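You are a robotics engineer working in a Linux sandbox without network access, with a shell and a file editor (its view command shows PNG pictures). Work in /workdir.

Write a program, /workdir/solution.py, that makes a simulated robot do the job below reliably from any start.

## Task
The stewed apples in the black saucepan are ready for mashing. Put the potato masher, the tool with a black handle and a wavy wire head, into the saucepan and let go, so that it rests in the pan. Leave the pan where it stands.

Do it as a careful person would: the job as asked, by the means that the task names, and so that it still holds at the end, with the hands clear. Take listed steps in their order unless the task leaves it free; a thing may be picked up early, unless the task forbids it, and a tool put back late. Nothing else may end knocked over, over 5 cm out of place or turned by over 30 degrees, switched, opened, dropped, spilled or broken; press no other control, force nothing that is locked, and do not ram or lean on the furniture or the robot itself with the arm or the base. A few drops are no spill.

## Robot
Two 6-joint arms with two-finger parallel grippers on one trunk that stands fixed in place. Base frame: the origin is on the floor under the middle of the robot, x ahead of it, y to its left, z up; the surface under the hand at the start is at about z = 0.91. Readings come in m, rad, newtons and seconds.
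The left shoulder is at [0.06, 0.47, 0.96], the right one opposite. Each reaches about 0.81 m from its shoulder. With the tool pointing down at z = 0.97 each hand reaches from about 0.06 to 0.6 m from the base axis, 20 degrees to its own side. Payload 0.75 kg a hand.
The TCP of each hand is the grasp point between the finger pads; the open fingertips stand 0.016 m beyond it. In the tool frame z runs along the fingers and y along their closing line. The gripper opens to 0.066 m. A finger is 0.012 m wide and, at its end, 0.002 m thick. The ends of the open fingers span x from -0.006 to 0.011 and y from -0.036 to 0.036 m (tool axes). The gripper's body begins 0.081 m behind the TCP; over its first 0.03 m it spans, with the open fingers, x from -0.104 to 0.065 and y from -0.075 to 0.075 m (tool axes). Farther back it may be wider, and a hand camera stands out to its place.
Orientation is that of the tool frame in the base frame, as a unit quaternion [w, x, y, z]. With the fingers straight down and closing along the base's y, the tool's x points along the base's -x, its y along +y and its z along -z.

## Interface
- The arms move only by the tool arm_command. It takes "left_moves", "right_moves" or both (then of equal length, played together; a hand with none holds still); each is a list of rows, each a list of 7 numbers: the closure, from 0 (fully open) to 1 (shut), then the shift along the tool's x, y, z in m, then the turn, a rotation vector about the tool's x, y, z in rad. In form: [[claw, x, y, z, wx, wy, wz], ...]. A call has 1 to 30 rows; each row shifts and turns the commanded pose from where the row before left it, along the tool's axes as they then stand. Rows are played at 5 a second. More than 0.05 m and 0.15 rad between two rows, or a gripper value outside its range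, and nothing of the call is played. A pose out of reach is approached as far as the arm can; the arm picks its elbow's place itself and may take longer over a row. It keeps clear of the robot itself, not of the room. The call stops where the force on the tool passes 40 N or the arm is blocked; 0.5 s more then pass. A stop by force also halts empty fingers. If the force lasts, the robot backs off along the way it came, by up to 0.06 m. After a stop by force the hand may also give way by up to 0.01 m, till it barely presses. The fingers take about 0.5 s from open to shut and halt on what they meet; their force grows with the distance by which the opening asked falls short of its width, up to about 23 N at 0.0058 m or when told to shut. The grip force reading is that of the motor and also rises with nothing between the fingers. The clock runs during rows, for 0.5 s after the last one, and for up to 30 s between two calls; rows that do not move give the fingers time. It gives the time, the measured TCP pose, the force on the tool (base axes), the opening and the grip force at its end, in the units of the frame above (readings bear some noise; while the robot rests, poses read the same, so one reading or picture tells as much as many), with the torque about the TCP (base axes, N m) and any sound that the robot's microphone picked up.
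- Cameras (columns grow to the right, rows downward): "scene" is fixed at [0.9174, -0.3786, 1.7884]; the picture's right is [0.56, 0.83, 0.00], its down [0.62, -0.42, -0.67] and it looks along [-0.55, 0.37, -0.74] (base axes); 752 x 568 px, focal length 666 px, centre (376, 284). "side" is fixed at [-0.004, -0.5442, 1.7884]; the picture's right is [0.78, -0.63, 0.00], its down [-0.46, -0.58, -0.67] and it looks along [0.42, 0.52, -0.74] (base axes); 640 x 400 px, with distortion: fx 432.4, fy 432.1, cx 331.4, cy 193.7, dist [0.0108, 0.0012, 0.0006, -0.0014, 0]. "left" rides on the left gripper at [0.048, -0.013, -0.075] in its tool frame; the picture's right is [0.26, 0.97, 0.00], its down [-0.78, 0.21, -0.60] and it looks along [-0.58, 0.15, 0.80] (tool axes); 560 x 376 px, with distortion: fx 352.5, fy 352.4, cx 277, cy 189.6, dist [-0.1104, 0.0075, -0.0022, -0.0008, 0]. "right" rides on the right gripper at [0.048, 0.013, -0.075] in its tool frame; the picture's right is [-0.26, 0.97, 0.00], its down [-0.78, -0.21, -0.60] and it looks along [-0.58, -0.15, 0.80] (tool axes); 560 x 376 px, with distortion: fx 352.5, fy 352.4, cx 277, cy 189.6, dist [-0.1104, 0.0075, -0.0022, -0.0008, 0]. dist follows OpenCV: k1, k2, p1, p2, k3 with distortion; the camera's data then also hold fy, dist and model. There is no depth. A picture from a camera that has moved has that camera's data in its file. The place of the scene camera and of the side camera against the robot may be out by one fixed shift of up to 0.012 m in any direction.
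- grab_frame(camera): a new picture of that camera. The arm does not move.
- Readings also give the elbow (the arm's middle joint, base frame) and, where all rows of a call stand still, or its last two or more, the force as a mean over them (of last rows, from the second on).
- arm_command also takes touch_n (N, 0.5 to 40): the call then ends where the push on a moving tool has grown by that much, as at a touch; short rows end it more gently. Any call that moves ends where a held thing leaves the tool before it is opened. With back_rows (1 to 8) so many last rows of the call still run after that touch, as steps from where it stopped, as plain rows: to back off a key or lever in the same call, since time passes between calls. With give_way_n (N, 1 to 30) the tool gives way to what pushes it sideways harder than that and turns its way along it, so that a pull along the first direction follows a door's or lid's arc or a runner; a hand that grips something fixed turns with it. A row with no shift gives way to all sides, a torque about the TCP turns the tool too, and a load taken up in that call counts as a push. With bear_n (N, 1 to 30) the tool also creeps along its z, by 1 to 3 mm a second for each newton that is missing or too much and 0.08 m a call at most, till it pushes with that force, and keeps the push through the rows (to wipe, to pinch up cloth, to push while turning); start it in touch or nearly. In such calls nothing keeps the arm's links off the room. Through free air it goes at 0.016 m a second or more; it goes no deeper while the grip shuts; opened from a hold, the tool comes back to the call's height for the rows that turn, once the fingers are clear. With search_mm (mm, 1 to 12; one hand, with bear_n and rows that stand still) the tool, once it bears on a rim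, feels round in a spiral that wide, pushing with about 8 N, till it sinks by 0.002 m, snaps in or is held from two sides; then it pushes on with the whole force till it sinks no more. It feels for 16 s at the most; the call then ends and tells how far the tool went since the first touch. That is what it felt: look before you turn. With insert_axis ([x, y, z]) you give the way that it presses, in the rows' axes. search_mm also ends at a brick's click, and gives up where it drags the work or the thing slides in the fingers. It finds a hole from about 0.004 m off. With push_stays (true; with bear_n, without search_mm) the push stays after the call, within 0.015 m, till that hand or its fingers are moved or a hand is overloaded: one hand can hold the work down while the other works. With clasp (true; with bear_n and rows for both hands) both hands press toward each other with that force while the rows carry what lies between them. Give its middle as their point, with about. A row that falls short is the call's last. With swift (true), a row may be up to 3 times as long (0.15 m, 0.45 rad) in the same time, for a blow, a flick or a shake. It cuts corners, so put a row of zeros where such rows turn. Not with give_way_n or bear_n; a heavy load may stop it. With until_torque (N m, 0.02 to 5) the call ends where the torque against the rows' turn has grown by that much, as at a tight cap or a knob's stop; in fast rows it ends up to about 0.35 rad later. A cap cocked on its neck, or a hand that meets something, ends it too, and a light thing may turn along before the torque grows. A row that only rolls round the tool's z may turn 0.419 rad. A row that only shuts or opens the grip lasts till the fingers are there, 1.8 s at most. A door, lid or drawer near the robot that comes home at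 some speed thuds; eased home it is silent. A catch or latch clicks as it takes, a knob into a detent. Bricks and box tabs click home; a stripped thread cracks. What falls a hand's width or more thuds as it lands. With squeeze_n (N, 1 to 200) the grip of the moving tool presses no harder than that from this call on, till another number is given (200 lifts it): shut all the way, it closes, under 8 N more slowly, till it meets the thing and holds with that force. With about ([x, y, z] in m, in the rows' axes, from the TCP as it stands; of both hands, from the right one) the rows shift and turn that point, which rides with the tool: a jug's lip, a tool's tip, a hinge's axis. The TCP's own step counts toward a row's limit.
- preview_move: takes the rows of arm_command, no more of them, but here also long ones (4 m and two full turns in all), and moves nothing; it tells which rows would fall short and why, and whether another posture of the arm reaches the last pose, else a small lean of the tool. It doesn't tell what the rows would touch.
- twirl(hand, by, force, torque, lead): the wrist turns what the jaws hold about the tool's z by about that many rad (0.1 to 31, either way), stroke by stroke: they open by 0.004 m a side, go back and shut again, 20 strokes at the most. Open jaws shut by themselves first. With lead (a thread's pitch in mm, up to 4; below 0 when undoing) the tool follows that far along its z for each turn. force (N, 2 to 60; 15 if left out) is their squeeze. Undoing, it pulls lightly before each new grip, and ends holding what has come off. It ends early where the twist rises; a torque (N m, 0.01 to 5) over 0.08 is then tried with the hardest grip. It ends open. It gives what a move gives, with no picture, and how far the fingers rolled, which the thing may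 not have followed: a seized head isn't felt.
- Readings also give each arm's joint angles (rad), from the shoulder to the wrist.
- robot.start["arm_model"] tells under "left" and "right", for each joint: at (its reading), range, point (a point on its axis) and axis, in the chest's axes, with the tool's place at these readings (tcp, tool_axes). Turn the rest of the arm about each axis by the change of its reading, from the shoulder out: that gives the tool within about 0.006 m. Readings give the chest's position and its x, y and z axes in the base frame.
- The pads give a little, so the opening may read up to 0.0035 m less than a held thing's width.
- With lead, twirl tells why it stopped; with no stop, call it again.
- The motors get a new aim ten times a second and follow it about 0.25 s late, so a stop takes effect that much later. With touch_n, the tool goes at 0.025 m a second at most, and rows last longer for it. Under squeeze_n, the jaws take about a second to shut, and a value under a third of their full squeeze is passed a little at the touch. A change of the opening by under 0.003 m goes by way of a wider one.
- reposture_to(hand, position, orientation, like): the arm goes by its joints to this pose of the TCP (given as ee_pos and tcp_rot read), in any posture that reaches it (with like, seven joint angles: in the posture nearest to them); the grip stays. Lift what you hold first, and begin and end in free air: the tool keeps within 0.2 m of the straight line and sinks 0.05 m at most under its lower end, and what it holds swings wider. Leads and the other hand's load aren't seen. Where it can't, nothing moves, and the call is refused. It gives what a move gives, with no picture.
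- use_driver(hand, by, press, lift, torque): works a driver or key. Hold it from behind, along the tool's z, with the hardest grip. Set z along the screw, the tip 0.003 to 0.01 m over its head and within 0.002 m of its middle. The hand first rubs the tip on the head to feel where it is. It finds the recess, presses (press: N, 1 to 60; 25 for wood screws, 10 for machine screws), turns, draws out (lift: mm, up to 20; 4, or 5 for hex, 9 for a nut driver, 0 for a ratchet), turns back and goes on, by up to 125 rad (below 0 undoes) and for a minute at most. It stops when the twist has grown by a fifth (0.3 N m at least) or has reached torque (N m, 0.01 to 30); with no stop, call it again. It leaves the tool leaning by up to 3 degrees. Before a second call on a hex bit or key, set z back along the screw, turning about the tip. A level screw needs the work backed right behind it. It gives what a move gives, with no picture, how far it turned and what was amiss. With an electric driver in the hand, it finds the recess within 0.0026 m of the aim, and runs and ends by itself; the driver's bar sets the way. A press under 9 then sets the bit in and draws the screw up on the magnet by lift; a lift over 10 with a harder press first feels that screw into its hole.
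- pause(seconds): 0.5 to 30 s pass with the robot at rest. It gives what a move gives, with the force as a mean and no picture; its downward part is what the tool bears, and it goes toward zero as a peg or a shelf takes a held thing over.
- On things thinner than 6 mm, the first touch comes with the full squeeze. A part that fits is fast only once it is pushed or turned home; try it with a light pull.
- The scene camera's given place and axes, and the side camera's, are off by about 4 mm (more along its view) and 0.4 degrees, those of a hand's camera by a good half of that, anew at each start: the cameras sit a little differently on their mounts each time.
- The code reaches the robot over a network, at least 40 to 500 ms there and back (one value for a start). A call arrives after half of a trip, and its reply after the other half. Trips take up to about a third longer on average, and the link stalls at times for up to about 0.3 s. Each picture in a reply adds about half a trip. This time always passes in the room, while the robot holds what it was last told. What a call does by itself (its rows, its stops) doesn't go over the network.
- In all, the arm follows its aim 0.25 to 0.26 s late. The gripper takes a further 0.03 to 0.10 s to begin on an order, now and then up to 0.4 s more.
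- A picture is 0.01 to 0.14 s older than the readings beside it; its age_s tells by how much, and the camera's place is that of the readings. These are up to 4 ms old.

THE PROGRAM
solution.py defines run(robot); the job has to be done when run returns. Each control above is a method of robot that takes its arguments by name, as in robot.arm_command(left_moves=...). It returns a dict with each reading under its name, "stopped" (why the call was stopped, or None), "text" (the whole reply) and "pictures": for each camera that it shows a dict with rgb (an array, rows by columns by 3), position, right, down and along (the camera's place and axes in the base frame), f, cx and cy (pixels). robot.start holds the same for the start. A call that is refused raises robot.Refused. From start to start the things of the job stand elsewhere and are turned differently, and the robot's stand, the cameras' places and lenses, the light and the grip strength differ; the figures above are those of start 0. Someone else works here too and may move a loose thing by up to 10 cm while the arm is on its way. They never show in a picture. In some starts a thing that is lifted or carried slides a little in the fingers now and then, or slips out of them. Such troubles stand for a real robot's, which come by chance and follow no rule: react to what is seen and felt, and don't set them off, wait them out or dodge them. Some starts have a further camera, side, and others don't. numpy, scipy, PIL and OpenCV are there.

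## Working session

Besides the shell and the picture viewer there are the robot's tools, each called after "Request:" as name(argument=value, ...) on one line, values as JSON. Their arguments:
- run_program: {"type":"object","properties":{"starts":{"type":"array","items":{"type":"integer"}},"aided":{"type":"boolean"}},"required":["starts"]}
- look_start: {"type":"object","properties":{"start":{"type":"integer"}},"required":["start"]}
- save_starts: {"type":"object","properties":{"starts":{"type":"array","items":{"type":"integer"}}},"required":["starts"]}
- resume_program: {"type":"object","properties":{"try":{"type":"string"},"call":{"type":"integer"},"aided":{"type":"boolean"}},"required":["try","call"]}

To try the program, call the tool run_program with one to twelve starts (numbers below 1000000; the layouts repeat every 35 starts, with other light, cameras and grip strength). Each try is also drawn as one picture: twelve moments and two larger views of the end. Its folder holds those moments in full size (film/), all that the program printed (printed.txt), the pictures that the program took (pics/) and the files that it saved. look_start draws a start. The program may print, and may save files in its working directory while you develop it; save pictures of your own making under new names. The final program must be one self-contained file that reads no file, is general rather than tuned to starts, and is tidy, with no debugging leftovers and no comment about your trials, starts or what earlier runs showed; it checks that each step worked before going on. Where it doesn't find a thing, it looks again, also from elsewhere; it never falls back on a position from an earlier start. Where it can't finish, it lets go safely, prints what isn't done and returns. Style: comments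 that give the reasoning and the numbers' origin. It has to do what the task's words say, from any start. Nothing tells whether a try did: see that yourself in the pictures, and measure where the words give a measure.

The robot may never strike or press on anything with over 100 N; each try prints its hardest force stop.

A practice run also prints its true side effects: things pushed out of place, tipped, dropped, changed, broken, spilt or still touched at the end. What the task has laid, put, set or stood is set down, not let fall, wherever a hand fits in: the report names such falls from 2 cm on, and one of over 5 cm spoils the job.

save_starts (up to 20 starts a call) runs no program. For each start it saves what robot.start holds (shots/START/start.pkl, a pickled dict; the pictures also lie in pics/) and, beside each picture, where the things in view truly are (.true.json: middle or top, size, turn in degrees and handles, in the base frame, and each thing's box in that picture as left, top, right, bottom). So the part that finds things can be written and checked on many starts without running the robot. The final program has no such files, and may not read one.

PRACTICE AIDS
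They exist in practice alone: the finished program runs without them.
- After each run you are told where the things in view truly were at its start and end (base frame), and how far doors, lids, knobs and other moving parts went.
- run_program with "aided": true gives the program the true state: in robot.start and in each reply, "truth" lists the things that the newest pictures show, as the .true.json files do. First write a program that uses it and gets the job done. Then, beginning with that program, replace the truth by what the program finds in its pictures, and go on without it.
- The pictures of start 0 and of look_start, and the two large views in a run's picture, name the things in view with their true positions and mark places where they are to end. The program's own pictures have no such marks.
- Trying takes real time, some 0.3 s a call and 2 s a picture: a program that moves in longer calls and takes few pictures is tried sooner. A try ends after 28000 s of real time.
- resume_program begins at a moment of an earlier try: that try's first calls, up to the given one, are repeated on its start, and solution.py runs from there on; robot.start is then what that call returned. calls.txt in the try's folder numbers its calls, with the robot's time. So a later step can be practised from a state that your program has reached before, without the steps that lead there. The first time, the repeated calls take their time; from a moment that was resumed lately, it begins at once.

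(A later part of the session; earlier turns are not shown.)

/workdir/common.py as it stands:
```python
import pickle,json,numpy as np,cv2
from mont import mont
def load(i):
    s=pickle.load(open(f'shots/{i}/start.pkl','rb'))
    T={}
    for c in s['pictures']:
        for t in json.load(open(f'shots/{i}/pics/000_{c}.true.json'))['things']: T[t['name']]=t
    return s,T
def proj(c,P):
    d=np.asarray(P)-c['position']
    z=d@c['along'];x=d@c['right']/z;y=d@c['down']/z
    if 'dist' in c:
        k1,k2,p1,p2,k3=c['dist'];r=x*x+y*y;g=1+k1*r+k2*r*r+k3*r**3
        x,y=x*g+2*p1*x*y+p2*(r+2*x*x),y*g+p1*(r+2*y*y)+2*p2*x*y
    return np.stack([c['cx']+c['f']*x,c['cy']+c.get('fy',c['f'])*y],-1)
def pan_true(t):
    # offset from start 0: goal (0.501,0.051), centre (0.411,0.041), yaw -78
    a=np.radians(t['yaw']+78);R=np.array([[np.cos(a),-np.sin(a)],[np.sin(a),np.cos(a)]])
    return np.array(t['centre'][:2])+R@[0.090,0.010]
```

```bash
cd /workdir; cat src/p1.py
```

```text
"""Put the potato masher into the saucepan and let go.

The masher is longer than the pan is wide and its handle is the heavy end. It
stays in only with its head down in the apples against one wall and its handle
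leaning on the opposite rim, so that is how it is set down. It is held at the
front of its handle, where the fingers end up inside the rim. Where no arm can
both take it so and set it in gently, it is first moved to a bare piece of the
counter from which one can.

Masher and pan are found by fitting their shapes to the pictures: roughly with
the fixed cameras, then exactly with the camera of the hand that acts, whose
errors it shares with the fingers. Units are m and rad; a pose is a 4 x 4
matrix in the base frame, and most functions take whole arrays of them.
"""
from contextlib import suppress
from dataclasses import dataclass

import cv2
import numpy as np
from numpy import radians
from numpy.linalg import inv, norm
from scipy.ndimage import maximum_filter1d
from scipy.spatial.transform import Rotation


# ------------------------------------------------------------------ geometry

X, Y, Z = np.eye(3)


def turn(axis, angle=1.0):
    """Rotation matrices for the rotation vectors angle * axis."""
    vector = np.asarray(angle, float)[..., None] * axis
    matrix = Rotation.from_rotvec(vector.reshape(-1, 3)).as_matrix()
    return matrix.reshape(vector.shape[:-1] + (3, 3))


def pose(rotation=np.eye(3), position=np.zeros(3)):
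    position = np.asarray(position, float)
    shape = np.broadcast_shapes(rotation.shape[:-2], position.shape[:-1])
    result = np.zeros(shape + (4, 4))
    result[..., :3, :3] = rotation
    result[..., :3, 3] = position
    result[..., 3, 3] = 1
    return result


def shifted(frame, shift):
    return pose(position=shift) @ frame


def carried(frame, points):
    """Base coordinates of points that are given in a frame."""
    points = np.asarray(points, float)
    if points.ndim == 1:
        return frame[..., :3, :3] @ points + frame[..., :3, 3]
    return points @ np.swapaxes(frame[..., :3, :3], -1, -2) + frame[..., None, :3, 3]


def xyz(x, y, z):
    return np.stack(np.broadcast_arrays(x, y, z), -1).astype(float)


def unit(vector):
    return vector / (norm(vector, axis=-1, keepdims=True) + 1e-12)


def grid(*values):
    """All combinations of the values, one flat array for each argument."""
    return [a.ravel() for a in np.meshgrid(*values, indexing="ij")]


def circle(radius, height=0.0, count=90):
    angle = np.linspace(0, 2 * np.pi, count, endpoint=False)
    return xyz(radius * np.cos(angle), radius * np.sin(angle), height)


# -------------------------------------------------------------------- shapes
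# Sizes of the masher, the pan and the fingers are measured from pictures.

COUNTER = 0.91

# Masher frame: origin in the middle of the wavy head, x along the handle to
# its end, y across the wire frame.
HANDLE_X = np.linspace(0.143, 0.239, 13)
HANDLE_R = np.interp(HANDLE_X, [0.143, 0.16, 0.19, 0.226, 0.239],
                     [0.0137, 0.0145, 0.0136, 0.0158, 0.0151])
# Each end is a rounded ring: its x, its radius and that of the rounding.
HANDLE_ENDS = (0.140, 0.0085, 0.005), (0.241, 0.003, 0.012)
HOLD = 0.158        # x at which it is held: the bulge at the handle's front
BALANCE = 0.183     # x of the centre of mass: the handle outweighs the wire
WIRE_R = 0.002
BEND = 0.0086       # radius of the head's four arches
LYING_HEIGHT = COUNTER + 0.020      # of its axis at HOLD, on the counter
LYING_SLOPE = radians(-4)           # the head props the front up


def wire_points():
    """Points 5 mm apart along the wire. Its halves differ by half a turn."""
    arc = np.linspace(0, np.pi, 7)
    bend_y, bend_z = BEND * np.cos(arc), BEND * np.sin(arc)
    half = np.vstack([
        [(0.135, 0.004, 0), (0.127, 0.0056, 0), (0.1046, 0.0334, 0),
         (0.058, 0.0435, 0), (0, 0.0435, 0), (0, 4 * BEND, 0)],
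        xyz(0, 3 * BEND + bend_y, -0.018 - bend_z),
        xyz(0, BEND + bend_y, 0.021 + bend_z),
        [(0, 0, 0)]])
    length = np.r_[0, np.cumsum(norm(np.diff(half, axis=0), axis=1))]
    steps = np.arange(0.002, length[-1], 0.005)
    half = np.stack([np.interp(steps, length, c) for c in half.T], -1)
    return np.vstack([half, half[::-1] * (1, -1, -1)])


WIRE = wire_points()
MASHER_POINTS = np.vstack([WIRE[::3], xyz(HANDLE_X, 0, 0)])
MASHER_RADII = np.r_[np.full(len(WIRE[::3]), WIRE_R), HANDLE_R]

# Pan frame: origin in the middle of the rim, x towards the pan's handle.
RIM_RADIUS = 0.101
RIM_WIDTH = 0.004
RIM_HEIGHT = COUNTER + 0.112
PAN_DEPTH = 0.091       # down to where the apples bear the head
APPLE_DEPTH = 0.059     # down to their top
PAN_HANDLE = xyz(np.linspace(0.13, 0.28, 31), 0,
                 np.interp(np.arange(31), [0, 16, 30], [-0.002, 0.018, 0.02]))
PAN_HANDLE_R = 0.014
RESTING_SLOPE = radians(24)     # of the masher, from the far wall up to the rim


def masher_pose(point, yaw, slope, roll, at=HOLD):
    """The masher with its axis through point at x = at; yaw and slope are the
    handle's direction."""
    rotation = turn(Z, yaw) @ turn(-Y, slope) @ turn(X, roll)
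    return pose(rotation, point - at * rotation[..., 0])


def lying_pose(x, y, yaw, roll=0.0):
    return masher_pose(xyz(x, y, LYING_HEIGHT), yaw, LYING_SLOPE, roll)


def masher_angles(masher):
    yaw, pitch, roll = Rotation.from_matrix(masher[:3, :3]).as_euler("ZYX")
    return yaw, -pitch, roll


def unrolled(masher):
    """The masher's frame, turned about its axis till its y is level."""
    along = masher[..., :3, 0]
    across = unit(np.cross(Z, along))
    return pose(np.stack([along, across, np.cross(along, across)], -1), masher[..., :3, 3])


def hold_frame(masher):
    return unrolled(masher) @ pose(position=HOLD * X)


def apart(masher, other):
    """How far the head or the handle's end lies from that of the other pose."""
    ends = xyz([0, HANDLE_X[-1]], 0, 0)
    return norm(carried(masher, ends) - carried(other, ends), axis=-1).max(-1)


def finger_points(opening, side, thickness=1.0):
    """Points on a finger's back (thickness 1) or pad (0) in the tool frame.
    It widens from its tip to 0.048 x 0.023 at 0.061 behind it."""
    along, across = grid(np.linspace(0, 1.15, 9), np.linspace(-1, 1, 3))
    x = (1 - along) * (0.0025 + 0.0075 * across) + along * 0.024 * across
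    y = opening / 2 + thickness * (0.003 + 0.02 * along)
    return xyz(x, side * y, 0.016 - 0.061 * along)


# -------------------------------------------------------------------- seeing

def blurred(image, sigma):
    return cv2.GaussianBlur(image, (0, 0), sigma)


def ramp(value, low, high):
    return np.clip((value - low) / (high - low), 0, 1)


class View:
    """A picture with its camera model and the feature maps for the fits.

    The maps come in three levels, coarse to fine. For a hand's camera, tool
    and opening tell where the fingers hide the view. A close-up needs to show
    only a small part of the masher.
    """

    def __init__(self, picture, tool=None, opening=None, close_up=True):
        self.origin = np.array(picture["position"], float)
        self.axes = np.array([picture[k] for k in ("right", "down", "along")], float)
        self.focal = np.array([picture["f"], picture.get("fy", picture["f"])])
        self.centre = np.array([picture["cx"], picture["cy"]])
        self.distortion = picture.get("dist")
        self.on_hand = tool is not None
        self.close_up = close_up and self.on_hand
        self.pan = None
        rgb = np.ascontiguousarray(picture["rgb"], np.uint8)

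        self.open = np.ones(rgb.shape[:2], np.float32)
        if self.on_hand:
            for side in (-1, 1):
                finger = np.vstack([finger_points(opening, side, t) for t in (0.08, 0.95)])
                mount = xyz(*grid([0, 0.02], side * (opening / 2 + np.r_[0.012, 0.06]), [-0.033, -0.06]))
                self.hide(carried(tool, finger))
                self.hide(carried(tool, mount))

        # The bright part of a picture is mostly counter, which serves as the
        # white against which exposure and colour cast are taken out.
        grey = rgb.mean(2, dtype=np.float32)
        white = np.median(rgb[grey >= np.percentile(grey, 75)], axis=0).astype(np.float32)

        def lightness_and_yellow(image):
            log = np.log((image.astype(np.float32) + 12) / (white + 12))
            return log.mean(2), (log[..., 0] + log[..., 1]) / 2 - log[..., 2]

        # A median over twice the wire's width wipes the wire out. Against that
        # it is lighter or darker on plain ground and greyer on the apples.
        self.light, yellow = lightness_and_yellow(blurred(rgb, 0.6))
        ground, ground_yellow = lightness_and_yellow(
            cv2.medianBlur(rgb, 31 if self.on_hand else 9))
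        self.apples = ramp(ground_yellow, 0.2, 0.35)
        thin = (self.apples * ramp(ground_yellow - yellow, 0.12, 0.35)
                + (1 - self.apples) * ramp(abs(self.light - ground), 0.03, 0.16))

        self.blur = (7.0, 3.0, 1.2) if self.on_hand else (2.5, 1.4, 0.8)     # px
        wire_px = 2.5 if self.on_hand else 0.6
        widths = [np.hypot(b, wire_px) for b in self.blur]
        self.wires = [(blurred(thin, w) - blurred(thin, 3 * w)) * gain
                      for w, gain in zip(widths, (4.0, 2.6, 2.2))]
        # Apples count as light ground behind the black handle.
        self.grey = grey / white.mean() + 0.5 * ramp(yellow, 0.25, 0.5)
        self.greys = [blurred(self.grey, b) for b in self.blur]
        # The bare rim is lighter than the pan and bluer than the apples.
        blue = rgb[..., 2].astype(np.float32)
        self.blues = [np.log(blurred(blue, b) + 12) - blurred(np.maximum(yellow, 0), b)
                      for b in self.blur]
        # The direction of edges, as a doubled angle so that a wire's two add up.
        fine = np.log(blurred(blue, 0.7) + 0.25 * white[2])
        dx, dy = cv2.Sobel(fine, -1, 1, 0) / 8, cv2.Sobel(fine, -1, 0, 1) / 8
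        edges = np.dstack([dy * dy - dx * dx, -2 * dx * dy]) / (dx * dx + dy * dy + 0.03 ** 2)[..., None]
        self.wires = [np.dstack([wires, gain * blurred(edges, b)])
                      for wires, b, gain in zip(self.wires, self.blur, (2.2, 1.6, 1.4))]

    def project(self, points):
        local = (points - self.origin) @ self.axes.T
        depth = np.maximum(local[..., 2], 1e-3)
        x, y = local[..., 0] / depth, local[..., 1] / depth
        if self.distortion is not None:
            k1, k2, p1, p2, k3 = self.distortion
            # Capped, as the polynomial folds back outside the picture.
            x, y = np.clip(x, -9, 9), np.clip(y, -9, 9)
            r = np.minimum(x * x + y * y, 1.6)
            gain = 1 + r * (k1 + r * (k2 + r * k3))
            x, y = (x * gain + 2 * p1 * x * y + p2 * (r + 2 * x * x),
                    y * gain + 2 * p2 * x * y + p1 * (r + 2 * y * y))
        return (np.stack([x, y], -1) * self.focal + self.centre).astype(np.float32)

    def sample(self, image, points, border=cv2.BORDER_REPLICATE):
        pixels = self.project(points)
        table = pixels.reshape(-1, pixels.shape[-2], 2)
        # cv2.remap takes fewer than 32768 rows at a time.
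        parts = [cv2.remap(image, table[i:i + 30000], None, cv2.INTER_LINEAR, borderMode=border)
                 for i in range(0, len(table), 30000)]
        return np.vstack(parts).reshape(pixels.shape[:-1] + image.shape[2:])

    def shows(self, points):
        """1 for points in view and 0 for those that are hidden."""
        shown = self.sample(self.open, points, cv2.BORDER_CONSTANT)
        if self.pan is None:
            return shown
        # The part of the line of sight under the rim, seen from above, must
        # not cross the pan's wall.
        start, sight = points - self.pan[:3, 3], self.origin - points
        start, run = start[..., :2], sight[..., :2] * np.maximum(-start[..., 2:] / sight[..., 2:], 0)
        share = np.clip(-(start * run).sum(-1) / ((run * run).sum(-1) + 1e-9), 0, 1)
        nearest = norm(start + share[..., None] * run, axis=-1)
        farthest = np.maximum(norm(start, axis=-1), norm(start + run, axis=-1))
        return shown * ((nearest > RIM_RADIUS) | (farthest < RIM_RADIUS))

    def align(self, seen, pan):
        """Correct the camera's pose so that the pan it has seen is at pan."""
        correction = pan @ inv(seen)
        self.origin, self.axes = carried(correction, self.origin), self.axes @ correction[:3, :3].T
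        self.pan = pan
        # The pan's handle would pass for the masher's, and its rim for wire.
        self.hide(carried(pan, (PAN_HANDLE[:, None] + circle(PAN_HANDLE_R + 0.004, count=8)).reshape(-1, 3)))
        rim = self.project(carried(pan, circle(RIM_RADIUS))).round().astype(np.int32)
        for wires, blur in zip(self.wires, self.blur):
            cv2.polylines(wires, [rim], True, 0, round(2 * blur) + (8 if self.on_hand else 2))

    def hide(self, points):
        """Leave out the part of the picture that a convex thing takes up."""
        outline = cv2.convexHull(self.project(points).round().astype(np.int32))
        cv2.fillConvexPoly(self.open, outline, 0)

    def blur_size(self, points, level):
        """The length that the blur of a level spans at these points."""
        distance = norm(points - self.origin, axis=-1, keepdims=True)
        return distance * self.blur[level] / self.focal[0]


def seen_mean(values, shown, least):
    """Mean over the points in view; it fades where under a share least are."""
    return (values * shown).sum(-1) / np.maximum(shown.sum(-1), least * shown.shape[-1])


def both(first, second):
    """A mean of two cues in which the weaker counts double."""
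    return (first + second + np.minimum(first, second)) / 3


def wire_match(view, masher, level):
    """How well something thin lies under the wire and runs its way."""
    points = carried(masher, WIRE)
    thin, straight, slant = np.moveaxis(view.sample(view.wires[level], points), -1, 0)
    u, v = np.moveaxis(unit(np.gradient(view.project(points), axis=-2)), -1, 0)
    aligned = straight * (u * u - v * v) + slant * 2 * u * v
    found = both(np.clip(thin, -0.3, 1.2), np.clip(aligned, -0.3, 1.2))
    return seen_mean(found, view.shows(points), 0.15 if view.close_up else 0.5)


def handle_outline(masher, eye, side):
    """Points on one side of the handle's outline as seen from eye, and the
    outward directions there."""
    base, axis = masher[..., None, :3, 3], masher[..., None, :3, 0]
    to_eye = np.cross(axis, np.cross(eye - base, axis))
    near = np.minimum(HANDLE_R[:, None] / norm(to_eye, axis=-1, keepdims=True), 1)
    across = unit(np.cross(axis, to_eye))
    outward = [near * unit(to_eye) + side * np.sqrt(1 - near ** 2) * across]
    points = [base + HANDLE_X[:, None] * axis + HANDLE_R[:, None] * outward[0]]
    fan = radians([[15], [45], [75]])
    for facing, (x, ring, rounding) in zip((-1, 1), HANDLE_ENDS):
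        centre = base + x * axis
        ahead = facing * np.cross(across, unit(centre - eye))
        outward.append(side * np.cos(fan) * across + np.sin(fan) * ahead)
        radial = unit(np.cross(axis, np.cross(outward[-1], axis)))
        points.append(centre + ring * radial + rounding * outward[-1])
    return np.concatenate(points, -2), np.concatenate(outward, -2)


def handle_match(view, masher, level):
    """How well the handle's outline parts dark inside from lighter outside.
    An edge that lacks its partner on the other side counts half."""
    contrast, shown = [], []
    for side in (-1, 1):
        outline, outward = handle_outline(masher, view.origin, side)
        step = 1.5 * view.blur_size(outline, level) * outward
        inside = view.sample(view.greys[level], outline - step)
        outside = view.sample(view.greys[level], outline + step)
        contrast.append(np.clip(1.7 * (outside - inside) / (outside + 0.08), -0.2, 1.2))
        shown.append(view.shows(outline + step))
    excess = (contrast[0] - contrast[1]) * shown[0] * shown[1] / 2
    contrast = [contrast[0] - np.maximum(excess, 0), contrast[1] + np.minimum(excess, 0)]
    return seen_mean(np.concatenate(contrast, -1), np.concatenate(shown, -1),
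                     0.3 if view.close_up else 0.8)


def masher_match(views, masher, level=2):
    """From 0.5 to 0.9 for a masher in plain view, and less for anything else.
    The best two views count, as it may be hidden in the others."""
    matches = np.sort([both(wire_match(view, masher, level), handle_match(view, masher, level))
                       for view in views], axis=0)[-2:]
    return 0.3 * matches[0] + 0.7 * matches[-1]


def rim_match(view, pan, level=2):
    """How well the bare rim stands out against the pan's dark inside."""
    radius = RIM_RADIUS - RIM_WIDTH / 2 * view.on_hand
    points = carried(pan, circle(radius, count=180 if view.on_hand else 90))
    tangent = np.cross(pan[..., None, :3, 2], points - pan[..., None, :3, 3])
    outward = unit(np.cross(points - view.origin, tangent))
    blur = view.blur_size(points, level)
    step = (1.5 * blur if view.on_hand else RIM_WIDTH / 2 + 2 * blur) * outward
    inner, rim, outer = (view.sample(view.blues[level], points + k * step) for k in (-1, 0, 1))
    if view.on_hand:
        # From close by it is a band. Its inner edge counts, by its length in the picture.
        weight = view.shows(points - step) * view.shows(points + step) / blur[..., 0]
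        return seen_mean(np.tanh((outer - inner) / 0.8), weight * blur.mean(-2),
                         0.3 if view.close_up else 0.45)
    # From afar it is a line, and the counter outside it may be lighter still.
    scale = (0.15, 0.3, 0.45)[level]
    over_inner, over_outer = np.tanh((rim - inner) / scale), np.tanh((rim - outer) / scale)
    line = np.maximum(np.minimum(over_inner, over_outer), 0)
    return seen_mean(0.3 * over_inner + line, view.shows(points), 0.45)


def fit(match, guess, frame, spread, tries=1500):
    """The pose near guess that matches best, and its match.

    spread holds the expected errors of guess: three shifts and three turns
    about the axes of frame. A cloud of trial poses is drawn together round
    its best members (the cross-entropy method), from blurred to sharp maps.
    """
    random = np.random.default_rng(0)
    local = inv(frame) @ guess

    def poses(errors):
        errors = errors * spread
        return frame @ pose(turn(errors[..., 3:]), errors[..., :3]) @ local

    cloud = random.normal(size=(tries, 6)) * random.uniform(0.1, 1.4, (tries, 1))
    for level in [0] * 4 + [1] * 6 + [2] * 12:
        # An error of twice the spread has to gain 0.03 in match.
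        merit = match(poses(cloud), level) - 0.0075 * (cloud ** 2).sum(1)
        best = cloud[np.argsort(-merit)[:30]]
        scatter = 1.7 * np.cov(best.T) + 1e-4 * np.eye(6)
        cloud = np.vstack([best[:5], random.multivariate_normal(best[:15].mean(0), scatter, 220)])
    result = poses(best[0])
    return result, float(match(result, 2))


def best_of(fits):
    return max(fits, key=lambda found: found[1])


def fit_masher(views, guess, frame, spread):
    return fit(lambda masher, level: masher_match(views, masher, level), guess, frame, spread)


def best_mashers(views, guesses, spread, keep):
    """Fit the few best of many guesses that differ from one another."""
    merit = np.concatenate([masher_match(views, guesses[i:i + 4000], 0)
                            for i in range(0, len(guesses), 4000)])
    fits = []
    for _ in range(keep):
        i = merit.argmax()
        fits.append(fit_masher(views, guesses[i], hold_frame(guesses[i]), spread)[0])
        rolled_alike = abs(guesses[:, :3, 1] @ guesses[i, :3, 1]) > 0.8
        merit[(apart(guesses, guesses[i]) < 0.025) & rolled_alike] = -1
    return fits


# A map of the counter in 5 mm cells, out to beyond the arms' reach.
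CELL = 0.005
MAP_X, MAP_Y = np.meshgrid(np.arange(0.1, 1.15, CELL), np.arange(-0.9, 0.9, CELL), indexing="ij")


def mashers_on_counter(view):
    """The likeliest poses of a masher that lies on the counter."""
    cells = xyz(MAP_X, MAP_Y, LYING_HEIGHT)
    grey = view.sample(view.greys[2], cells)
    # Only the middles of dark patches as thick as the handle are tried, and only
    # in mostly light surroundings, which leaves out the robot's black table.
    core = cv2.dilate(grey, np.ones((3, 3)))
    around = cv2.medianBlur((100 * grey).clip(0, 255).astype(np.uint8), 21) / 100
    merit = (around - core) / (around + 0.1) * view.shows(cells) * (core < 0.45) * (around > 0.25)
    merit *= merit > cv2.dilate(merit, np.ones((3, 3))) - 0.03
    spots = np.argsort(-merit, axis=None)[:800]
    spot, yaw = grid(spots, radians(np.arange(0, 360, 6)))
    guesses = masher_pose(cells.reshape(-1, 3)[spot] - 0.002 * Z, yaw, LYING_SLOPE, 0.0,
                          at=HANDLE_X.mean())
    # The head can also lie on a slanting edge, so the roll is left wide.
    return best_mashers([view], guesses, [0.006, 0.004, 0.001, 0.4, 0.02, 0.06], keep=3)


def mashers_at_rim(views, pan):
    """The likeliest poses of a masher that touches the rim.

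    With its head or its handle's end down, in the pan or outside, the place
    where it touches fixes its slope. Else it lies level across the pan.
    """
    random = np.random.default_rng(0)
    head_down = random.uniform(0.155, 0.205, 10000)
    end_down = random.uniform(0.0, 0.12, 10000)
    level = random.uniform(0.16, 0.24, 4000)
    at = np.r_[head_down, end_down, level]
    slope = np.r_[np.arcsin(0.085 / head_down), -np.arcsin(0.105 / (0.24 - end_down)),
                  0.012 / level]
    bearing = random.uniform(0, 2 * np.pi, len(at))
    yaw = bearing + random.normal(0, 0.3, len(at)) + np.pi * (random.random(len(at)) < 0.25)
    point = pan[:3, 3] + xyz(RIM_RADIUS * np.cos(bearing), RIM_RADIUS * np.sin(bearing),
                             np.where(at > HANDLE_X[0], 0.018, 0.005))
    guesses = masher_pose(point, yaw, slope, random.normal(0, 0.4, len(at)), at[:, None])
    return best_mashers(views, guesses, [0.008, 0.005, 0.002, 0.4, 0.03, 0.08], keep=4)


def resting_masher(view, pan, heading):
    """The masher as it rests in the pan with its handle about towards heading:
    (pose, match). As it settles, it may roll along the rim."""
    bearing, askew, roll = grid(heading + radians(np.arange(-32, 33, 2)), radians(np.arange(-12, 13, 3)),
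                                radians(np.arange(-90, 90, 15)))
    point = pan[:3, 3] + xyz(RIM_RADIUS * np.cos(bearing), RIM_RADIUS * np.sin(bearing), 0.018)
    guesses = masher_pose(point, bearing + askew, RESTING_SLOPE, roll, at=0.197)
    fits = best_mashers([view], guesses, [0.005, 0.004, 0.003, 0.2, 0.03, 0.04], keep=5)
    matches = masher_match([view], np.array(fits))
    return fits[matches.argmax()], matches.max()


def lean_of(held):
    """How far the fingers point towards the head of a masher that is at held
    in the tool frame."""
    return -np.arcsin(held[2, 0])


def pivoted(held, lean):
    """The same masher, swung between the pads till the lean is as given."""
    return pose(turn(np.sign(held[0, 0]) * Y, lean - lean_of(held))) @ held


def held_masher(view, tool, held):
    """The masher's pose in the tool frame, where it last was at held."""
    def fit_near(guess, slide):
        along = guess[:3, 0]
        normal = unit(np.cross(along, Y))
        frame = tool @ pose(np.c_[along, np.cross(normal, along), normal])
        return fit_masher([view], tool @ guess, frame, [slide, 0.0015, slide, 0.1, 0.08, 0.02])

    # A new pose has to beat the old one, and by more if it is far off.
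    fits = [(tool @ held, masher_match([view], tool @ held) + 0.02), fit_near(held, 0.003)]
    if best_of(fits)[1] < 0.38:
        for lean in radians(np.arange(-45, 46, 15)):
            masher, match = fit_near(pivoted(held, lean), 0.01)
            fits.append((masher, match - 0.04))
    return inv(tool) @ best_of(fits)[0]


def fit_pan(view, guess, reach):
    """The upright pan within reach of guess, by its rim: (pose, match)."""
    steps = np.arange(-reach, reach + 1e-6, 0.004)
    guesses = shifted(guess, xyz(*grid(steps, steps), 0))
    guess = guesses[rim_match(view, guesses, 1).argmax()]
    return fit(lambda pan, level: rim_match(view, pan, max(level, 1)), guess, guess,
               [0.004, 0.004, 0.002, 0, 0, 0], tries=300)


def find_pan(view):
    """The rim round the largest patch of apple colour: (pose, match)."""
    cells = xyz(MAP_X, MAP_Y, RIM_HEIGHT - APPLE_DEPTH / 2)
    share = blurred(view.sample(view.apples, cells) * view.shows(cells), 0.04 / CELL)
    # Wood is yellow too, but goes on beyond the size of a pan.
    merit = share - blurred(share, 0.1 / CELL)
    fits = []
    for _ in range(3):
        spot = np.unravel_index(merit.argmax(), merit.shape)
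        pan, match = fit_pan(view, pose(position=(*cells[spot][:2], RIM_HEIGHT)), 0.06)
        fits.append((pan, match * ramp(share[spot], 0.1, 0.3)))
        merit[norm(cells - cells[spot], axis=-1) < 0.12] = -1
    return best_of(fits)


def pan_handle_match(view, pan):
    """How well a long edge runs along each side of the pan's handle. The
    inside is mostly darker, though against the black table not always."""
    bar = carried(pan, PAN_HANDLE)
    across = unit(np.cross(pan[..., None, :3, 0], bar - view.origin))
    offsets = np.arange(0.004, 0.019, 0.002)[:, None, None, None]
    light = np.array([view.sample(view.light, bar + side * offsets * across) for side in (-1, 1)])
    edges = (np.tanh((light[:, 2:] - light[:, :-2]) / 0.15) * view.shows(bar)).mean(-1)
    return edges.max(1).min(0) + abs(edges).max(1).min(0)


def pan_heading(sightings):
    """The direction of the pan's handle from pairs of a view and the pan in it."""
    headings = radians(np.arange(0, 360, 1.5))
    merit = sum(pan_handle_match(view, pose(turn(Z, headings), pan[:3, 3]))
                for view, pan in sightings)
    return headings[(np.roll(merit, 1) + merit + np.roll(merit, -1)).argmax()]


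def extent(area):
    """For each cell of a map, how far the area extends round it."""
    return cv2.distanceTransform(area.astype(np.uint8), cv2.DIST_L2, 5) * CELL


def bare_counter(view, masher):
    """For each map cell, how far bare counter extends round it.

    Bare is what can be reached from the masher's place without crossing an
    edge in the picture; the hob, the floor and all things have such edges.
    """
    light = blurred(view.light, 1.0)
    slope = np.hypot(cv2.Sobel(light, -1, 1, 0), cv2.Sobel(light, -1, 0, 1)) / 8
    plain = cv2.erode(((slope < 0.022) & (view.greys[1] > 0.4)).astype(np.float32), np.ones((3, 3)))
    cells = xyz(MAP_X, MAP_Y, COUNTER)
    plain = view.sample(plain, cells, cv2.BORDER_CONSTANT) > 0.9
    # The masher's place takes in its shadow.
    own = norm(cells[:, :, None, :2] - carried(masher, MASHER_POINTS)[:, :2], axis=-1).min(-1) < 0.04
    _, parts = cv2.connectedComponents((extent(plain & ~own) > 0.008).astype(np.uint8), connectivity=4)
    # Strips under 0.11 wide, like the hob's panel, are not counter.
    wide = np.intersect1d(parts[extent(~own) < 0.03], parts[extent(plain & ~own) > 0.055])
    counter = np.isin(parts, [*wide, parts.flat[extent(plain & ~own).argmax()]]) & plain
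    # The masher's place counts too, as far as counter encloses it.
    enclosed = extent(extent(~counter) < 0.15) > 0.145
    bare = (extent(~counter) < 0.008) | (enclosed & (extent(~own) < 0.008))
    # Specks of grain are not things.
    _, parts, sizes, _ = cv2.connectedComponentsWithStats((~bare).astype(np.uint8))
    return extent(bare | (sizes[parts, cv2.CC_STAT_AREA] < 16))
```

```bash
cd /workdir; export OMP_NUM_THREADS=1; python ev.py -h 020_start68 020_start64 020_start55 2>&1 | cut -c1-220 | head -120
```

```text
== 020_start68
  2 locate 0.56 [ 509 -190  942] [166  -5   2] err [2 3 3]
  2 plan 1.79 right (30 -8 1)  
  18 locate 0.55 [ 515 -199  942] [162  -5  -1] err [2 3 3]
  18 plan 1.80 right (30 -8 1)  
  30 take held 0.49 [155   3] (31 -9 1) [0 2 2]
  38 locate 0.23 [644 397 938] [124  -6 -14] err [378 538 921]
  54 locate 0.28 [645 395 940] [124  -7 -12] err [379 536 923]
  54 plan 0.37 left (22 0 1)  
  63 locate 0.20 [635 368 936] [146  -4 -20] err [369 509 919]
  79 locate 0.24 [ 927 -263  940] [  2  -1 -16] err [ 661 -122  923]
  81 locate 0.20 [333 -81 978] [-128  -26   37] err [ 67  60 961]
  97 locate 0.35 [ 600 -491  941] [-88  -1   6] err [ 334 -350  924]
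  97 plan 2.09 right (22 8 1)  
  107 locate 0.20 [636 369 936] [146  -4 -19] err [370 510 919]
  123 locate 0.25 [ 469   37 1007] [-144   31   51] err [203 178 990]
  125 locate 0.21 [272 475 938] [-87  -2  12] err [  6 616 921]
  141 locate 0.29 [433 566 940] [103  -5  10] err [167 707 923]
  141 plan 0.32 left (22 0 1)  
  151 locate 0.19 [274 476 940] [-87  -3   8] err [  8 617 923]
  167 locate 0.35 [420 600 938] [93 -9 35] err [154 741 921]
  167 plan 0.47 left (22 0 1)  
  177 locate 0.21 [344 -20 997] [-144  -37   15] err [ 78 121 980]
  193 locate 0.22 [ 629 -571  935] [-91  -3 -22] err [ 363 -430  918]
  195 locate 0.20 [636 368 936] [146  -4 -20] err [370 509 919]
  211 locate 0.27 [ 608 -489  938] [-90  -1 -39] err [ 342 -348  921]
  213 locate 0.20 [332 -83 978] [-129  -26   36] err [ 66  58 961]
  229 locate 0.27 [ 607 -489  938] [-90  -1 -14] err [ 341 -348  921]
  231 locate 0.21 [273 475 940] [-87  -2  10] err [  7 616 923]
  247 locate 0.24 [ 946 -266  937] [ -2  -3 -11] err [ 680 -125  920]
  249 locate 0.21 [273 476 939] [-86  -2  10] err [  7 617 922]
  265 locate 0.22 [ 629 -572  934] [-91  -3 -21] err [ 363 -431  917]
  267 locate 0.21 [345 -17 997] [-143  -37   16] err [ 79 124 980]
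  283 locate 0.21 [ 926 -257  940] [-6 -5 -5] err [ 660 -116  923]
== 020_start64
  1 locate 0.63 [ 536 -201  938] [-103   -4    2] err [-9  6 -1]
  1 plan 1.21 right (30 0 1)  
  8 locate 0.64 [ 537 -201  938] [-102   -4    2] err [-8  6 -1]
  8 plan 1.11 right (30 -8 1)  
  19 take held 0.37 [159   2] (31 -11 1) [3 0 2]
  26 locate 0.53 [494 -67 940] [-173   -4    0] err [-9  9  1]
  26 plan 0.86 right (24 -54 1)  drag
  37 locate 0.60 [ 504 -110  939] [151  -5   0] err [-9  8  0]
  37 plan 3.93 right (-18 -8 1) park [ 450 -175] 120 
  47 take held 0.53 [160   4] (-18 -8 1) [ 3 -4 -4]
  49 park held 0.54 [158   2] (-19 -8 1) [ 2 -2 -2]
  57 locate 0.56 [ 456 -198  939] [120  -4  -1] err [-10   7   0]
  57 plan 1.37 right (30 0 1)  
  68 take held 0.45 [156   0] (31 -3 1) [ 1 -9 -5]
  70 put_in held 0.45 [150   8] (-6 -12 1) [ 8 -4 -6]
  74 recover/park held 0.48 [150   9] (-9 -16 1) [ 3 -5 -7]
  80 locate 0.58 [ 452 -210  940] [114  -4  -3] err [-10   6   1]
  80 plan 1.36 right (30 0 1)  
  91 take held 0.52 [158   1] (31 -6 1) [  2 -10  -5]
  93 put_in held 0.37 [155  -4] (50 -15 1) [ 17  15 -27]
  96 put_in held 0.33 [154   2] (-23 -13 1) [13 -5 -4]
  99 recover/park held 0.43 [151   3] (-24 -13 1) [ 4 -3 -8]
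  105 locate 0.62 [ 450 -220  940] [112  -4  -3] err [-10   7   1]
  105 plan 1.37 right (30 0 1)  
  116 take held 0.55 [157   1] (30 -4 1) [ 0 -7 -4]
  118 put_in held 0.42 [156  -2] (27 -2 1) [ 1 -5 -1]
  121 put_in held 0.54 [157  -3] (27 0 1) [ 2 -4  1]
  123 put_in held 0.49 [156  -3] (26 0 1) [ 2 -5  2]
  123 rim 0.62 held 0.49 d [ 5  7 -2] margin -9 m est 55 true 53 z 1033
  127 put_in held 0.50 [155  -3] (21 2 1) [ 0 -5  2]
  127 rim 0.59 held 0.50 d [ 1 -9  5] margin 13 m est 32 true 35 z 1021
  133 locate 0.53 [ 417   69 1019] [-167   20  -46] err [-7  8  0]
== 020_start55
  2 locate 0.67 [ 616 -173  944] [ 1 -3  2] err [ 2 -5  5]
  2 plan 1.75 right (-42 0 -1) park [ 475 -250] 90 
  10 take held 0.42 [160  -1] (-42 -1 -1) [1 4 1]
  12 park held 0.44 [160   8] (-54 -1 -1) [-2  3 -4]
  20 locate 0.64 [ 478 -292  944] [89 -4  0] err [ 1 -5  5]
  20 plan 2.18 right (22 8 1)  
  33 take held 0.67 [154  -2] (24 12 1) [-2  3  1]
  42 locate 0.58 [709 -42 945] [-121   -6    2] err [ 0 -6 18]
  42 plan 1.60 right (30 16 1)  drag
  54 locate 0.59 [ 594 -150  944] [-121   -5   -1] err [ 1 -6 17]
  54 plan 2.09 right (30 8 1)  
  66 take held 0.42 [154   2] (30 8 1) [-2 -2 12]
  68 put_in held 0.52 [156   4] (30 9 1) [-9  4 13]
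  72 put_in held 0.56 [157   3] (31 7 1) [-9  7 12]
  75 put_in held 0.53 [156   2] (31 9 1) [-8  7 14]
  75 rim 0.62 held 0.53 d [ 1  0 -3] margin 3 m est 44 true 50 z 1029
  77 put_in held 0.47 [157   3] (30 9 1) [-9  8 12]
  77 rim 0.54 held 0.47 d [-2  0  1] margin 20 m est 27 true 36 z 1016
  84 locate 0.71 [ 502   37 1020] [-68  24  27] err [-7 -3 15]
```

```bash
cd /workdir; ls runs/020_start68 runs/020_start68/film; head -c 600 runs/020_start68/printed.txt; echo; head -c 400 runs/020_start56/printed.txt; echo; head -c 400 runs/020_start62/printed.txt; cat src/dbg.py; cat t4.py
```

```text
runs/020_start68:
calls.txt
film
film.png
log.pkl
pics
printed.txt
solution.py

runs/020_start68/film:
00_0s.png
01_45s.png
02_79s.png
03_113s.png
04_199s.png
05_303s.png
06_379s.png
07_521s.png
08_685s.png
09_835s.png
10_904s.png
11_993s.png
one cam False masher [ 0.004 -0.031  0.   ] drop at 0.80
Trying again: the masher slipped out of the fingers
Trying again: the masher slipped out of the fingers
Trying again: the masher is not where it was seen
Trying again: the masher is in none of the pictures
Trying again: the masher is not where it was seen
Trying again: the masher is in none of the pictures
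Trying again: the masher is not where it was seen
Trying again: the masher is not where it was seen
Trying again: the masher is in none of the pictures
Trying again: the masher is in none of the pictures
Trying again: the masher is in 
one cam False masher [0.074 0.012 0.   ] drop at 0.78
Trying again: the masher slipped out of the fingers
Trying again: the masher is in none of the pictures
Trying again: the masher is not where it was seen
Trying again: the masher is in none of the pictures
Trying again: the masher is in none of the pictures
Trying again: the masher is in none of the pictures
Trying again: the masher is in none 
one cam True pan [-0.06  -0.074  0.   ] drop at 0.89
Trying again: the masher slipped out of the fingers
Trying again: the masher is not where it was seen
Trying again: the masher is not where it was seen
Trying again: the masher is in none of the pictures
Trying again: the masher is not where it was seen
Trying again: the masher is in none of the pictures
Trying again: the masher is in none of th

# ======================= DEBUG (not in the final file)
import pickle as _pk, traceback as _tb, sys as _sys
_LOG = []
def _where():
    f = _sys._getframe(2); names = []
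    while f and f.f_code.co_name != "run":
        if not f.f_code.co_name.startswith("_") and not f.f_code.co_name.startswith("<"): names.append(f.f_code.co_name)
        f = f.f_back
    return "/".join(names[::-1])
class _Spy:
    def __init__(s, r):
        s._r = r; s.start = r.start; s.Refused = r.Refused; s.n = 0
        _LOG.append(dict(kind="start", n=0, where="", reply=r.start))
    def __getattr__(s, name):
        def _call(**kw):
            rep = getattr(s._r, name)(**kw); s.n += 1
            _LOG.append(dict(kind=name, n=s.n, where=_where(), args=kw, reply=rep))
            return rep
        return _call
def _plain(x):
    if isinstance(x, (View, _Spy)) or callable(x): return None
    if isinstance(x, Arm): return dict(hand=x.hand, tool=x.tool, aim=x.aim, held=x.held, lags=x.lags.copy(), way=x.way, opening=x.opening)
    if isinstance(x, (list, tuple)): return [_plain(y) for y in x]
    if hasattr(x, "__dataclass_fields__"): return {k: (None if k == "bare" else _plain(v)) for k, v in vars(x).items()}
    if isinstance(x, (np.ndarray, np.generic, float, int, str, type(None))): return x
    return None
def _wrap(f, name):
    def _g(*a, **k):
        before = _plain(a); out = f(*a, **k)
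        _LOG.append(dict(kind=name, where=_where(), args=before, after=_plain(a[0]) if a else None, out=_plain(out)))
        return out
    return _g
for _n in ("fit", "held_masher", "fit_rim", "make_plan", "survey", "plan_drag", "find_masher_at_rim", "find_lying_masher", "rests_in"):
    if _n in globals(): globals()[_n] = _wrap(globals()[_n], _n)
Arm.follow = _wrap(Arm.follow, "follow")
for _n in ("locate", "choose_release", "pan_has_moved"): setattr(Job, _n, _wrap(getattr(Job, _n), _n))
_run = run
def run(robot):
    try:
        _run(_Spy(robot))
    except Exception:
        print(_tb.format_exc()[-600:])
    _pk.dump(_LOG, open("log.pkl", "wb"))
import sys,time,os
from common import *
from dataclasses import replace
exec(open('src/p1.py').read()+open('src/p2.py').read())
np.set_printoptions(precision=2,suppress=True,linewidth=200)
R=pickle.load(open('scenes.pkl','rb'))
def gd(g):
    z=g[:3,2];return '(%3.0f %2.0f %2.0f)'%(np.degrees(np.arcsin(-z[0])),np.degrees(np.arctan2(z[1],-z[2])),np.sign(g[0,0]))
def rd(g,h,sc):
    c=release_costs(g,h,sc);i=c.argmin();return 'rel %.2f ang %s gap %d'%(c[i],np.degrees(masher_angles(sc.pan@RELEASES[i])).round(),i%5)
def job(i):
    sc=Scene(*R[i][:3]);t=time.process_time();p=make_plan(sc,1.0);t=time.process_time()-t
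    o='%2d %.1fs %.2f %s %s '%(i,t,p.cost,p.hand[0],gd(p.grip))
    if p.drag_to is not None: return o+'drag %s %s %s'%(p.grip[:3,3],p.drag_to[:3,3],joints(unrolled(sc.masher)@p.grip,p.hand)),None
    q=p;d=1.
    while q.parking is not None:
        o+='park %s %4.0f'%(carried(q.parking,HOLD*X)[:2],np.degrees(masher_angles(q.parking)[0]))
        sc=replace(sc,masher=q.parking);d+=.3;q=make_plan(sc,d);o+=' -> %.2f %s %s '%(q.cost,q.hand[0],gd(q.grip))
    return o+rd(q.grip,q.hand,sc),p.parking
if __name__=='__main__':
    from multiprocessing import Pool
    print(len(GRIPS),len(RELEASES))
    O=Pool(2).map(job,range(35));ims=[]
    for i,(o,pk) in enumerate(O):
        print(o);r=R[i]
        s,T=load(i);c=s['pictures']['scene'];v=View(c);px=v.project(xyz(MAP_X,MAP_Y,COUNTER))
        im=cv2.remap(c['rgb'][...,::-1].copy(),px,None,1);im[r[2]>0,1]=230
        if pk is not None:
            for q in carried(pk,MASHER_POINTS): cv2.circle(im,(int((q[1]+.9)/CELL),int((q[0]-.1)/CELL)),1,(0,0,255),-1)
        ims.append(im[:170,50:310][::-1,::-1].copy())
    mont(ims,7,260,170,'v/z.png',list(range(40)))
```

View /workdir/start0/pics/000_scene.png

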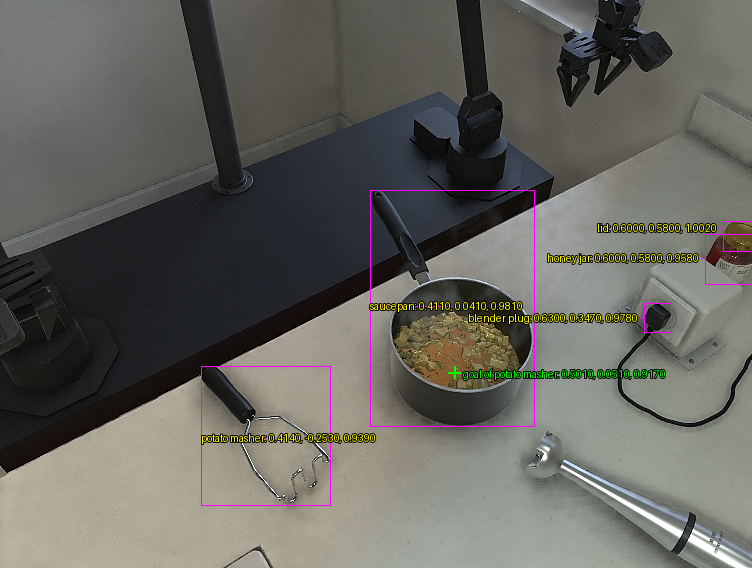

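```bash
cd /workdir; export OMP_NUM_THREADS=1; sed -i "s/return 'rel %.2f ang %s gap %d'%(c\[i\],np.degrees(masher_angles(sc.pan@RELEASES\[i\])).round(),i%5)/return 'rel %.2f ang %s gap %d com %s end %s'%(c[i],np.degrees(masher_angles(sc.pan@RELEASES[i])).round(),i%5,carried(sc.pan@RELEASES[i],BALANCE*X)[:2],carried(sc.pan@RELEASES[i],.25*X)[:2])/" t4.py; time python t4.py
```

```text
100 2015
 0 1.8s 1.76 r (-26 -0  1) park [ 0.35 -0.12]  105 -> 0.66 l ( 30 -0  1) rel 0.12 ang [101.  22. -20.] gap 0 com [0.48 0.14] end [0.47 0.21]
 1 1.4s 1.35 r (-18 -0  1) park [ 0.43 -0.07]  120 -> 0.19 l ( 30 -0  1) rel 0.12 ang [ 96.  22. -20.] gap 0 com [0.54 0.25] end [0.54 0.31]
 2 1.6s 2.58 r ( 22  0 -1) park [ 0.38 -0.12]  105 -> 1.08 l ( 30 -8  1) rel 0.26 ang [ 95.  24. -20.] gap 1 com [0.53 0.16] end [0.53 0.22]
 3 1.5s 2.55 r (-42  0 -1) park [ 0.35 -0.12]  105 -> 0.66 l ( 30 -8  1) rel 0.20 ang [ 84.  24. -20.] gap 1 com [0.51 0.13] end [0.52 0.19]
 4 1.3s 2.53 r (-42  8 -1) park [ 0.35 -0.1 ]  105 -> 0.03 l ( 30 -0  1) rel 0.01 ang [118.  23. -10.] gap 0 com [0.47 0.19] end [0.44 0.24]
 5 2.2s 0.79 r ( -0 51  1) drag [-0.   -0.01  0.02] [ 0.36 -0.15  0.97] [ 0.53  0.89  0.87  0.32  0.53 -0.41]
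 6 1.5s 1.82 l ( 30 16  1) rel 0.21 ang [-150.   24.   10.] gap 1 com [0.42 0.04] end [0.37 0.01]
 7 1.6s 1.43 r (  6 -0  1) park [ 0.4  -0.07]  105 -> 0.24 l ( 30 -0  1) rel 0.22 ang [ 98.  22. -20.] gap 0 com [0.56 0.24] end [0.56 0.3 ]
 8 1.1s 1.73 r ( 22  8  1) rel 1.51 ang [-67.  26.  40.] gap 2 com [ 0.53 -0.03] end [ 0.55 -0.08]
 9 1.1s 2.58 r ( -2 -8  1) park [ 0.45 -0.07]  105 -> 0.85 l ( 30 -8  1) rel 0.22 ang [104.  24. -20.] gap 1 com [0.57 0.23] end [0.56 0.29]
10 1.2s 2.08 r (-34  0 -1) park [ 0.48 -0.25]  -90 -> 1.01 r ( 30 -8  1) rel 0.78 ang [-165.   24.  -30.] gap 2 com [0.31 0.07] end [0.25 0.06]
11 1.0s 1.11 r (-42  0 -1) park [ 0.4  -0.05]  135 -> 0.02 l ( 22 -0  1) rel 0.01 ang [-171.   24.    0.] gap 0 com [0.4  0.16] end [0.34 0.15]
12 0.7s 1.29 r (-42  0 -1) park [ 0.48 -0.42]   90 -> 0.17 r ( 30 -0  1) rel 0.16 ang [-162.   22.  -20.] gap 0 com [ 0.33 -0.  ] end [ 0.27 -0.02]
13 0.3s 0.74 r ( 22 -0  1) rel 0.61 ang [-177.   22.  -30.] gap 0 com [0.33 0.04] end [0.27 0.04]
14 0.9s 1.91 r ( 22  8  1) rel 1.58 ang [-69.  26.  40.] gap 2 com [ 0.53 -0.03] end [ 0.55 -0.08]
15 0.3s 0.62 r ( 22 -0  1) rel 0.55 ang [180.  22. -30.] gap 0 com [0.34 0.03] end [0.28 0.03]
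16 1.1s 2.61 r (-42  0 -1) park [ 0.4 -0.1]  150 -> 0.75 l ( 30  8  1) rel 0.01 ang [170.  24.   0.] gap 0 com [0.38 0.13] end [0.32 0.14]
17 1.0s 1.20 r ( 22  8  1) rel 0.88 ang [-88.  24.  30.] gap 1 com [ 0.56 -0.13] end [ 0.57 -0.19]
18 2.0s 1.38 r (-42  0 -1) park [ 0.38 -0.1 ]  120 -> 0.04 l ( 30 -0  1) rel 0.01 ang [57. 24. -0.] gap 0 com [0.45 0.22] end [0.48 0.27]
19 1.9s 1.75 r ( 30 -8  1) rel 1.51 ang [179.  25. -40.] gap 3 com [0.3  0.12] end [0.24 0.12]
20 1.4s 2.20 r (-42  0 -1) park [ 0.35 -0.12]  105 -> 0.37 l ( 30 -0  1) rel 0.11 ang [ 97.  23. -10.] gap 0 com [0.48 0.16] end [0.47 0.22]
21 0.6s 1.74 r ( 22 -8  1) rel 1.41 ang [180.  25. -40.] gap 3 com [0.35 0.09] end [0.29 0.09]
22 2.0s 1.13 r ( 30 -0  1) park [ 0.38 -0.1 ]  120 -> 0.03 l ( 30 -0  1) rel 0.01 ang [105.  24.  -0.] gap 0 com [0.47 0.22] end [0.45 0.28]
23 0.9s 1.78 r (-42  0 -1) park [ 0.4 -0.1]  105 -> 0.40 l ( 30 -0  1) rel 0.01 ang [148.  24.   0.] gap 0 com [0.43 0.17] end [0.37 0.2 ]
24 1.8s 3.63 r (-50  0 -1) park [ 0.48 -0.27]  -90 -> 0.55 r ( 30 -0  1) rel 0.55 ang [-170.   23.  -30.] gap 1 com [0.31 0.05] end [0.25 0.04]
25 2.0s 1.26 r (-34  0 -1) park [ 0.38 -0.1 ]  120 -> 0.11 l ( 30 -0  1) rel 0.03 ang [-171.   23.   10.] gap 0 com [0.41 0.09] end [0.35 0.08]
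26 1.3s 1.05 r (-26 -0  1) park [ 0.35 -0.1 ]  105 -> 0.03 l ( 30 -0  1) rel 0.01 ang [90. 24.  0.] gap 0 com [0.5  0.33] end [0.5  0.39]
27 0.3s 0.95 r ( 22 -8  1) rel 0.66 ang [-174.   23.  -30.] gap 1 com [0.26 0.1 ] end [0.2  0.09]
28 1.5s 1.06 r ( -2 -0  1) park [ 0.4  -0.07]  120 -> 0.02 l ( 30 -0  1) rel 0.01 ang [-164.   24.    0.] gap 0 com [0.41 0.16] end [0.35 0.14]
29 0.2s 0.93 r ( 30 -8  1) rel 0.71 ang [-175.   24.  -30.] gap 2 com [0.36 0.05] end [0.3  0.04]
30 1.2s 2.09 r ( 22  8  1) rel 1.87 ang [-73.  26.  40.] gap 2 com [ 0.54 -0.04] end [ 0.56 -0.09]
31 0.9s 1.10 r (-26 -0  1) park [ 0.4  -0.07]  120 -> 0.02 l ( 30 -0  1) rel 0.01 ang [117.  24.  -0.] gap 0 com [0.47 0.23] end [0.44 0.28]
32 1.2s 12.26 r (-72  7 -1) drag [-0.01 -0.01  0.03] [ 0.54 -0.31  0.96] [ 0.26  1.31  0.28  0.14  0.35 -0.16]
33 1.1s 1.71 r ( 30 -8  1) rel 1.48 ang [-176.   25.  -40.] gap 3 com [0.4  0.06] end [0.34 0.05]
34 1.9s 1.71 r ( 30  8  1) rel 1.48 ang [-83.  27.  40.] gap 3 com [ 0.5  -0.03] end [ 0.51 -0.09]
real	0m32.423s
user	0m43.676s
sys	0m8.890s
```

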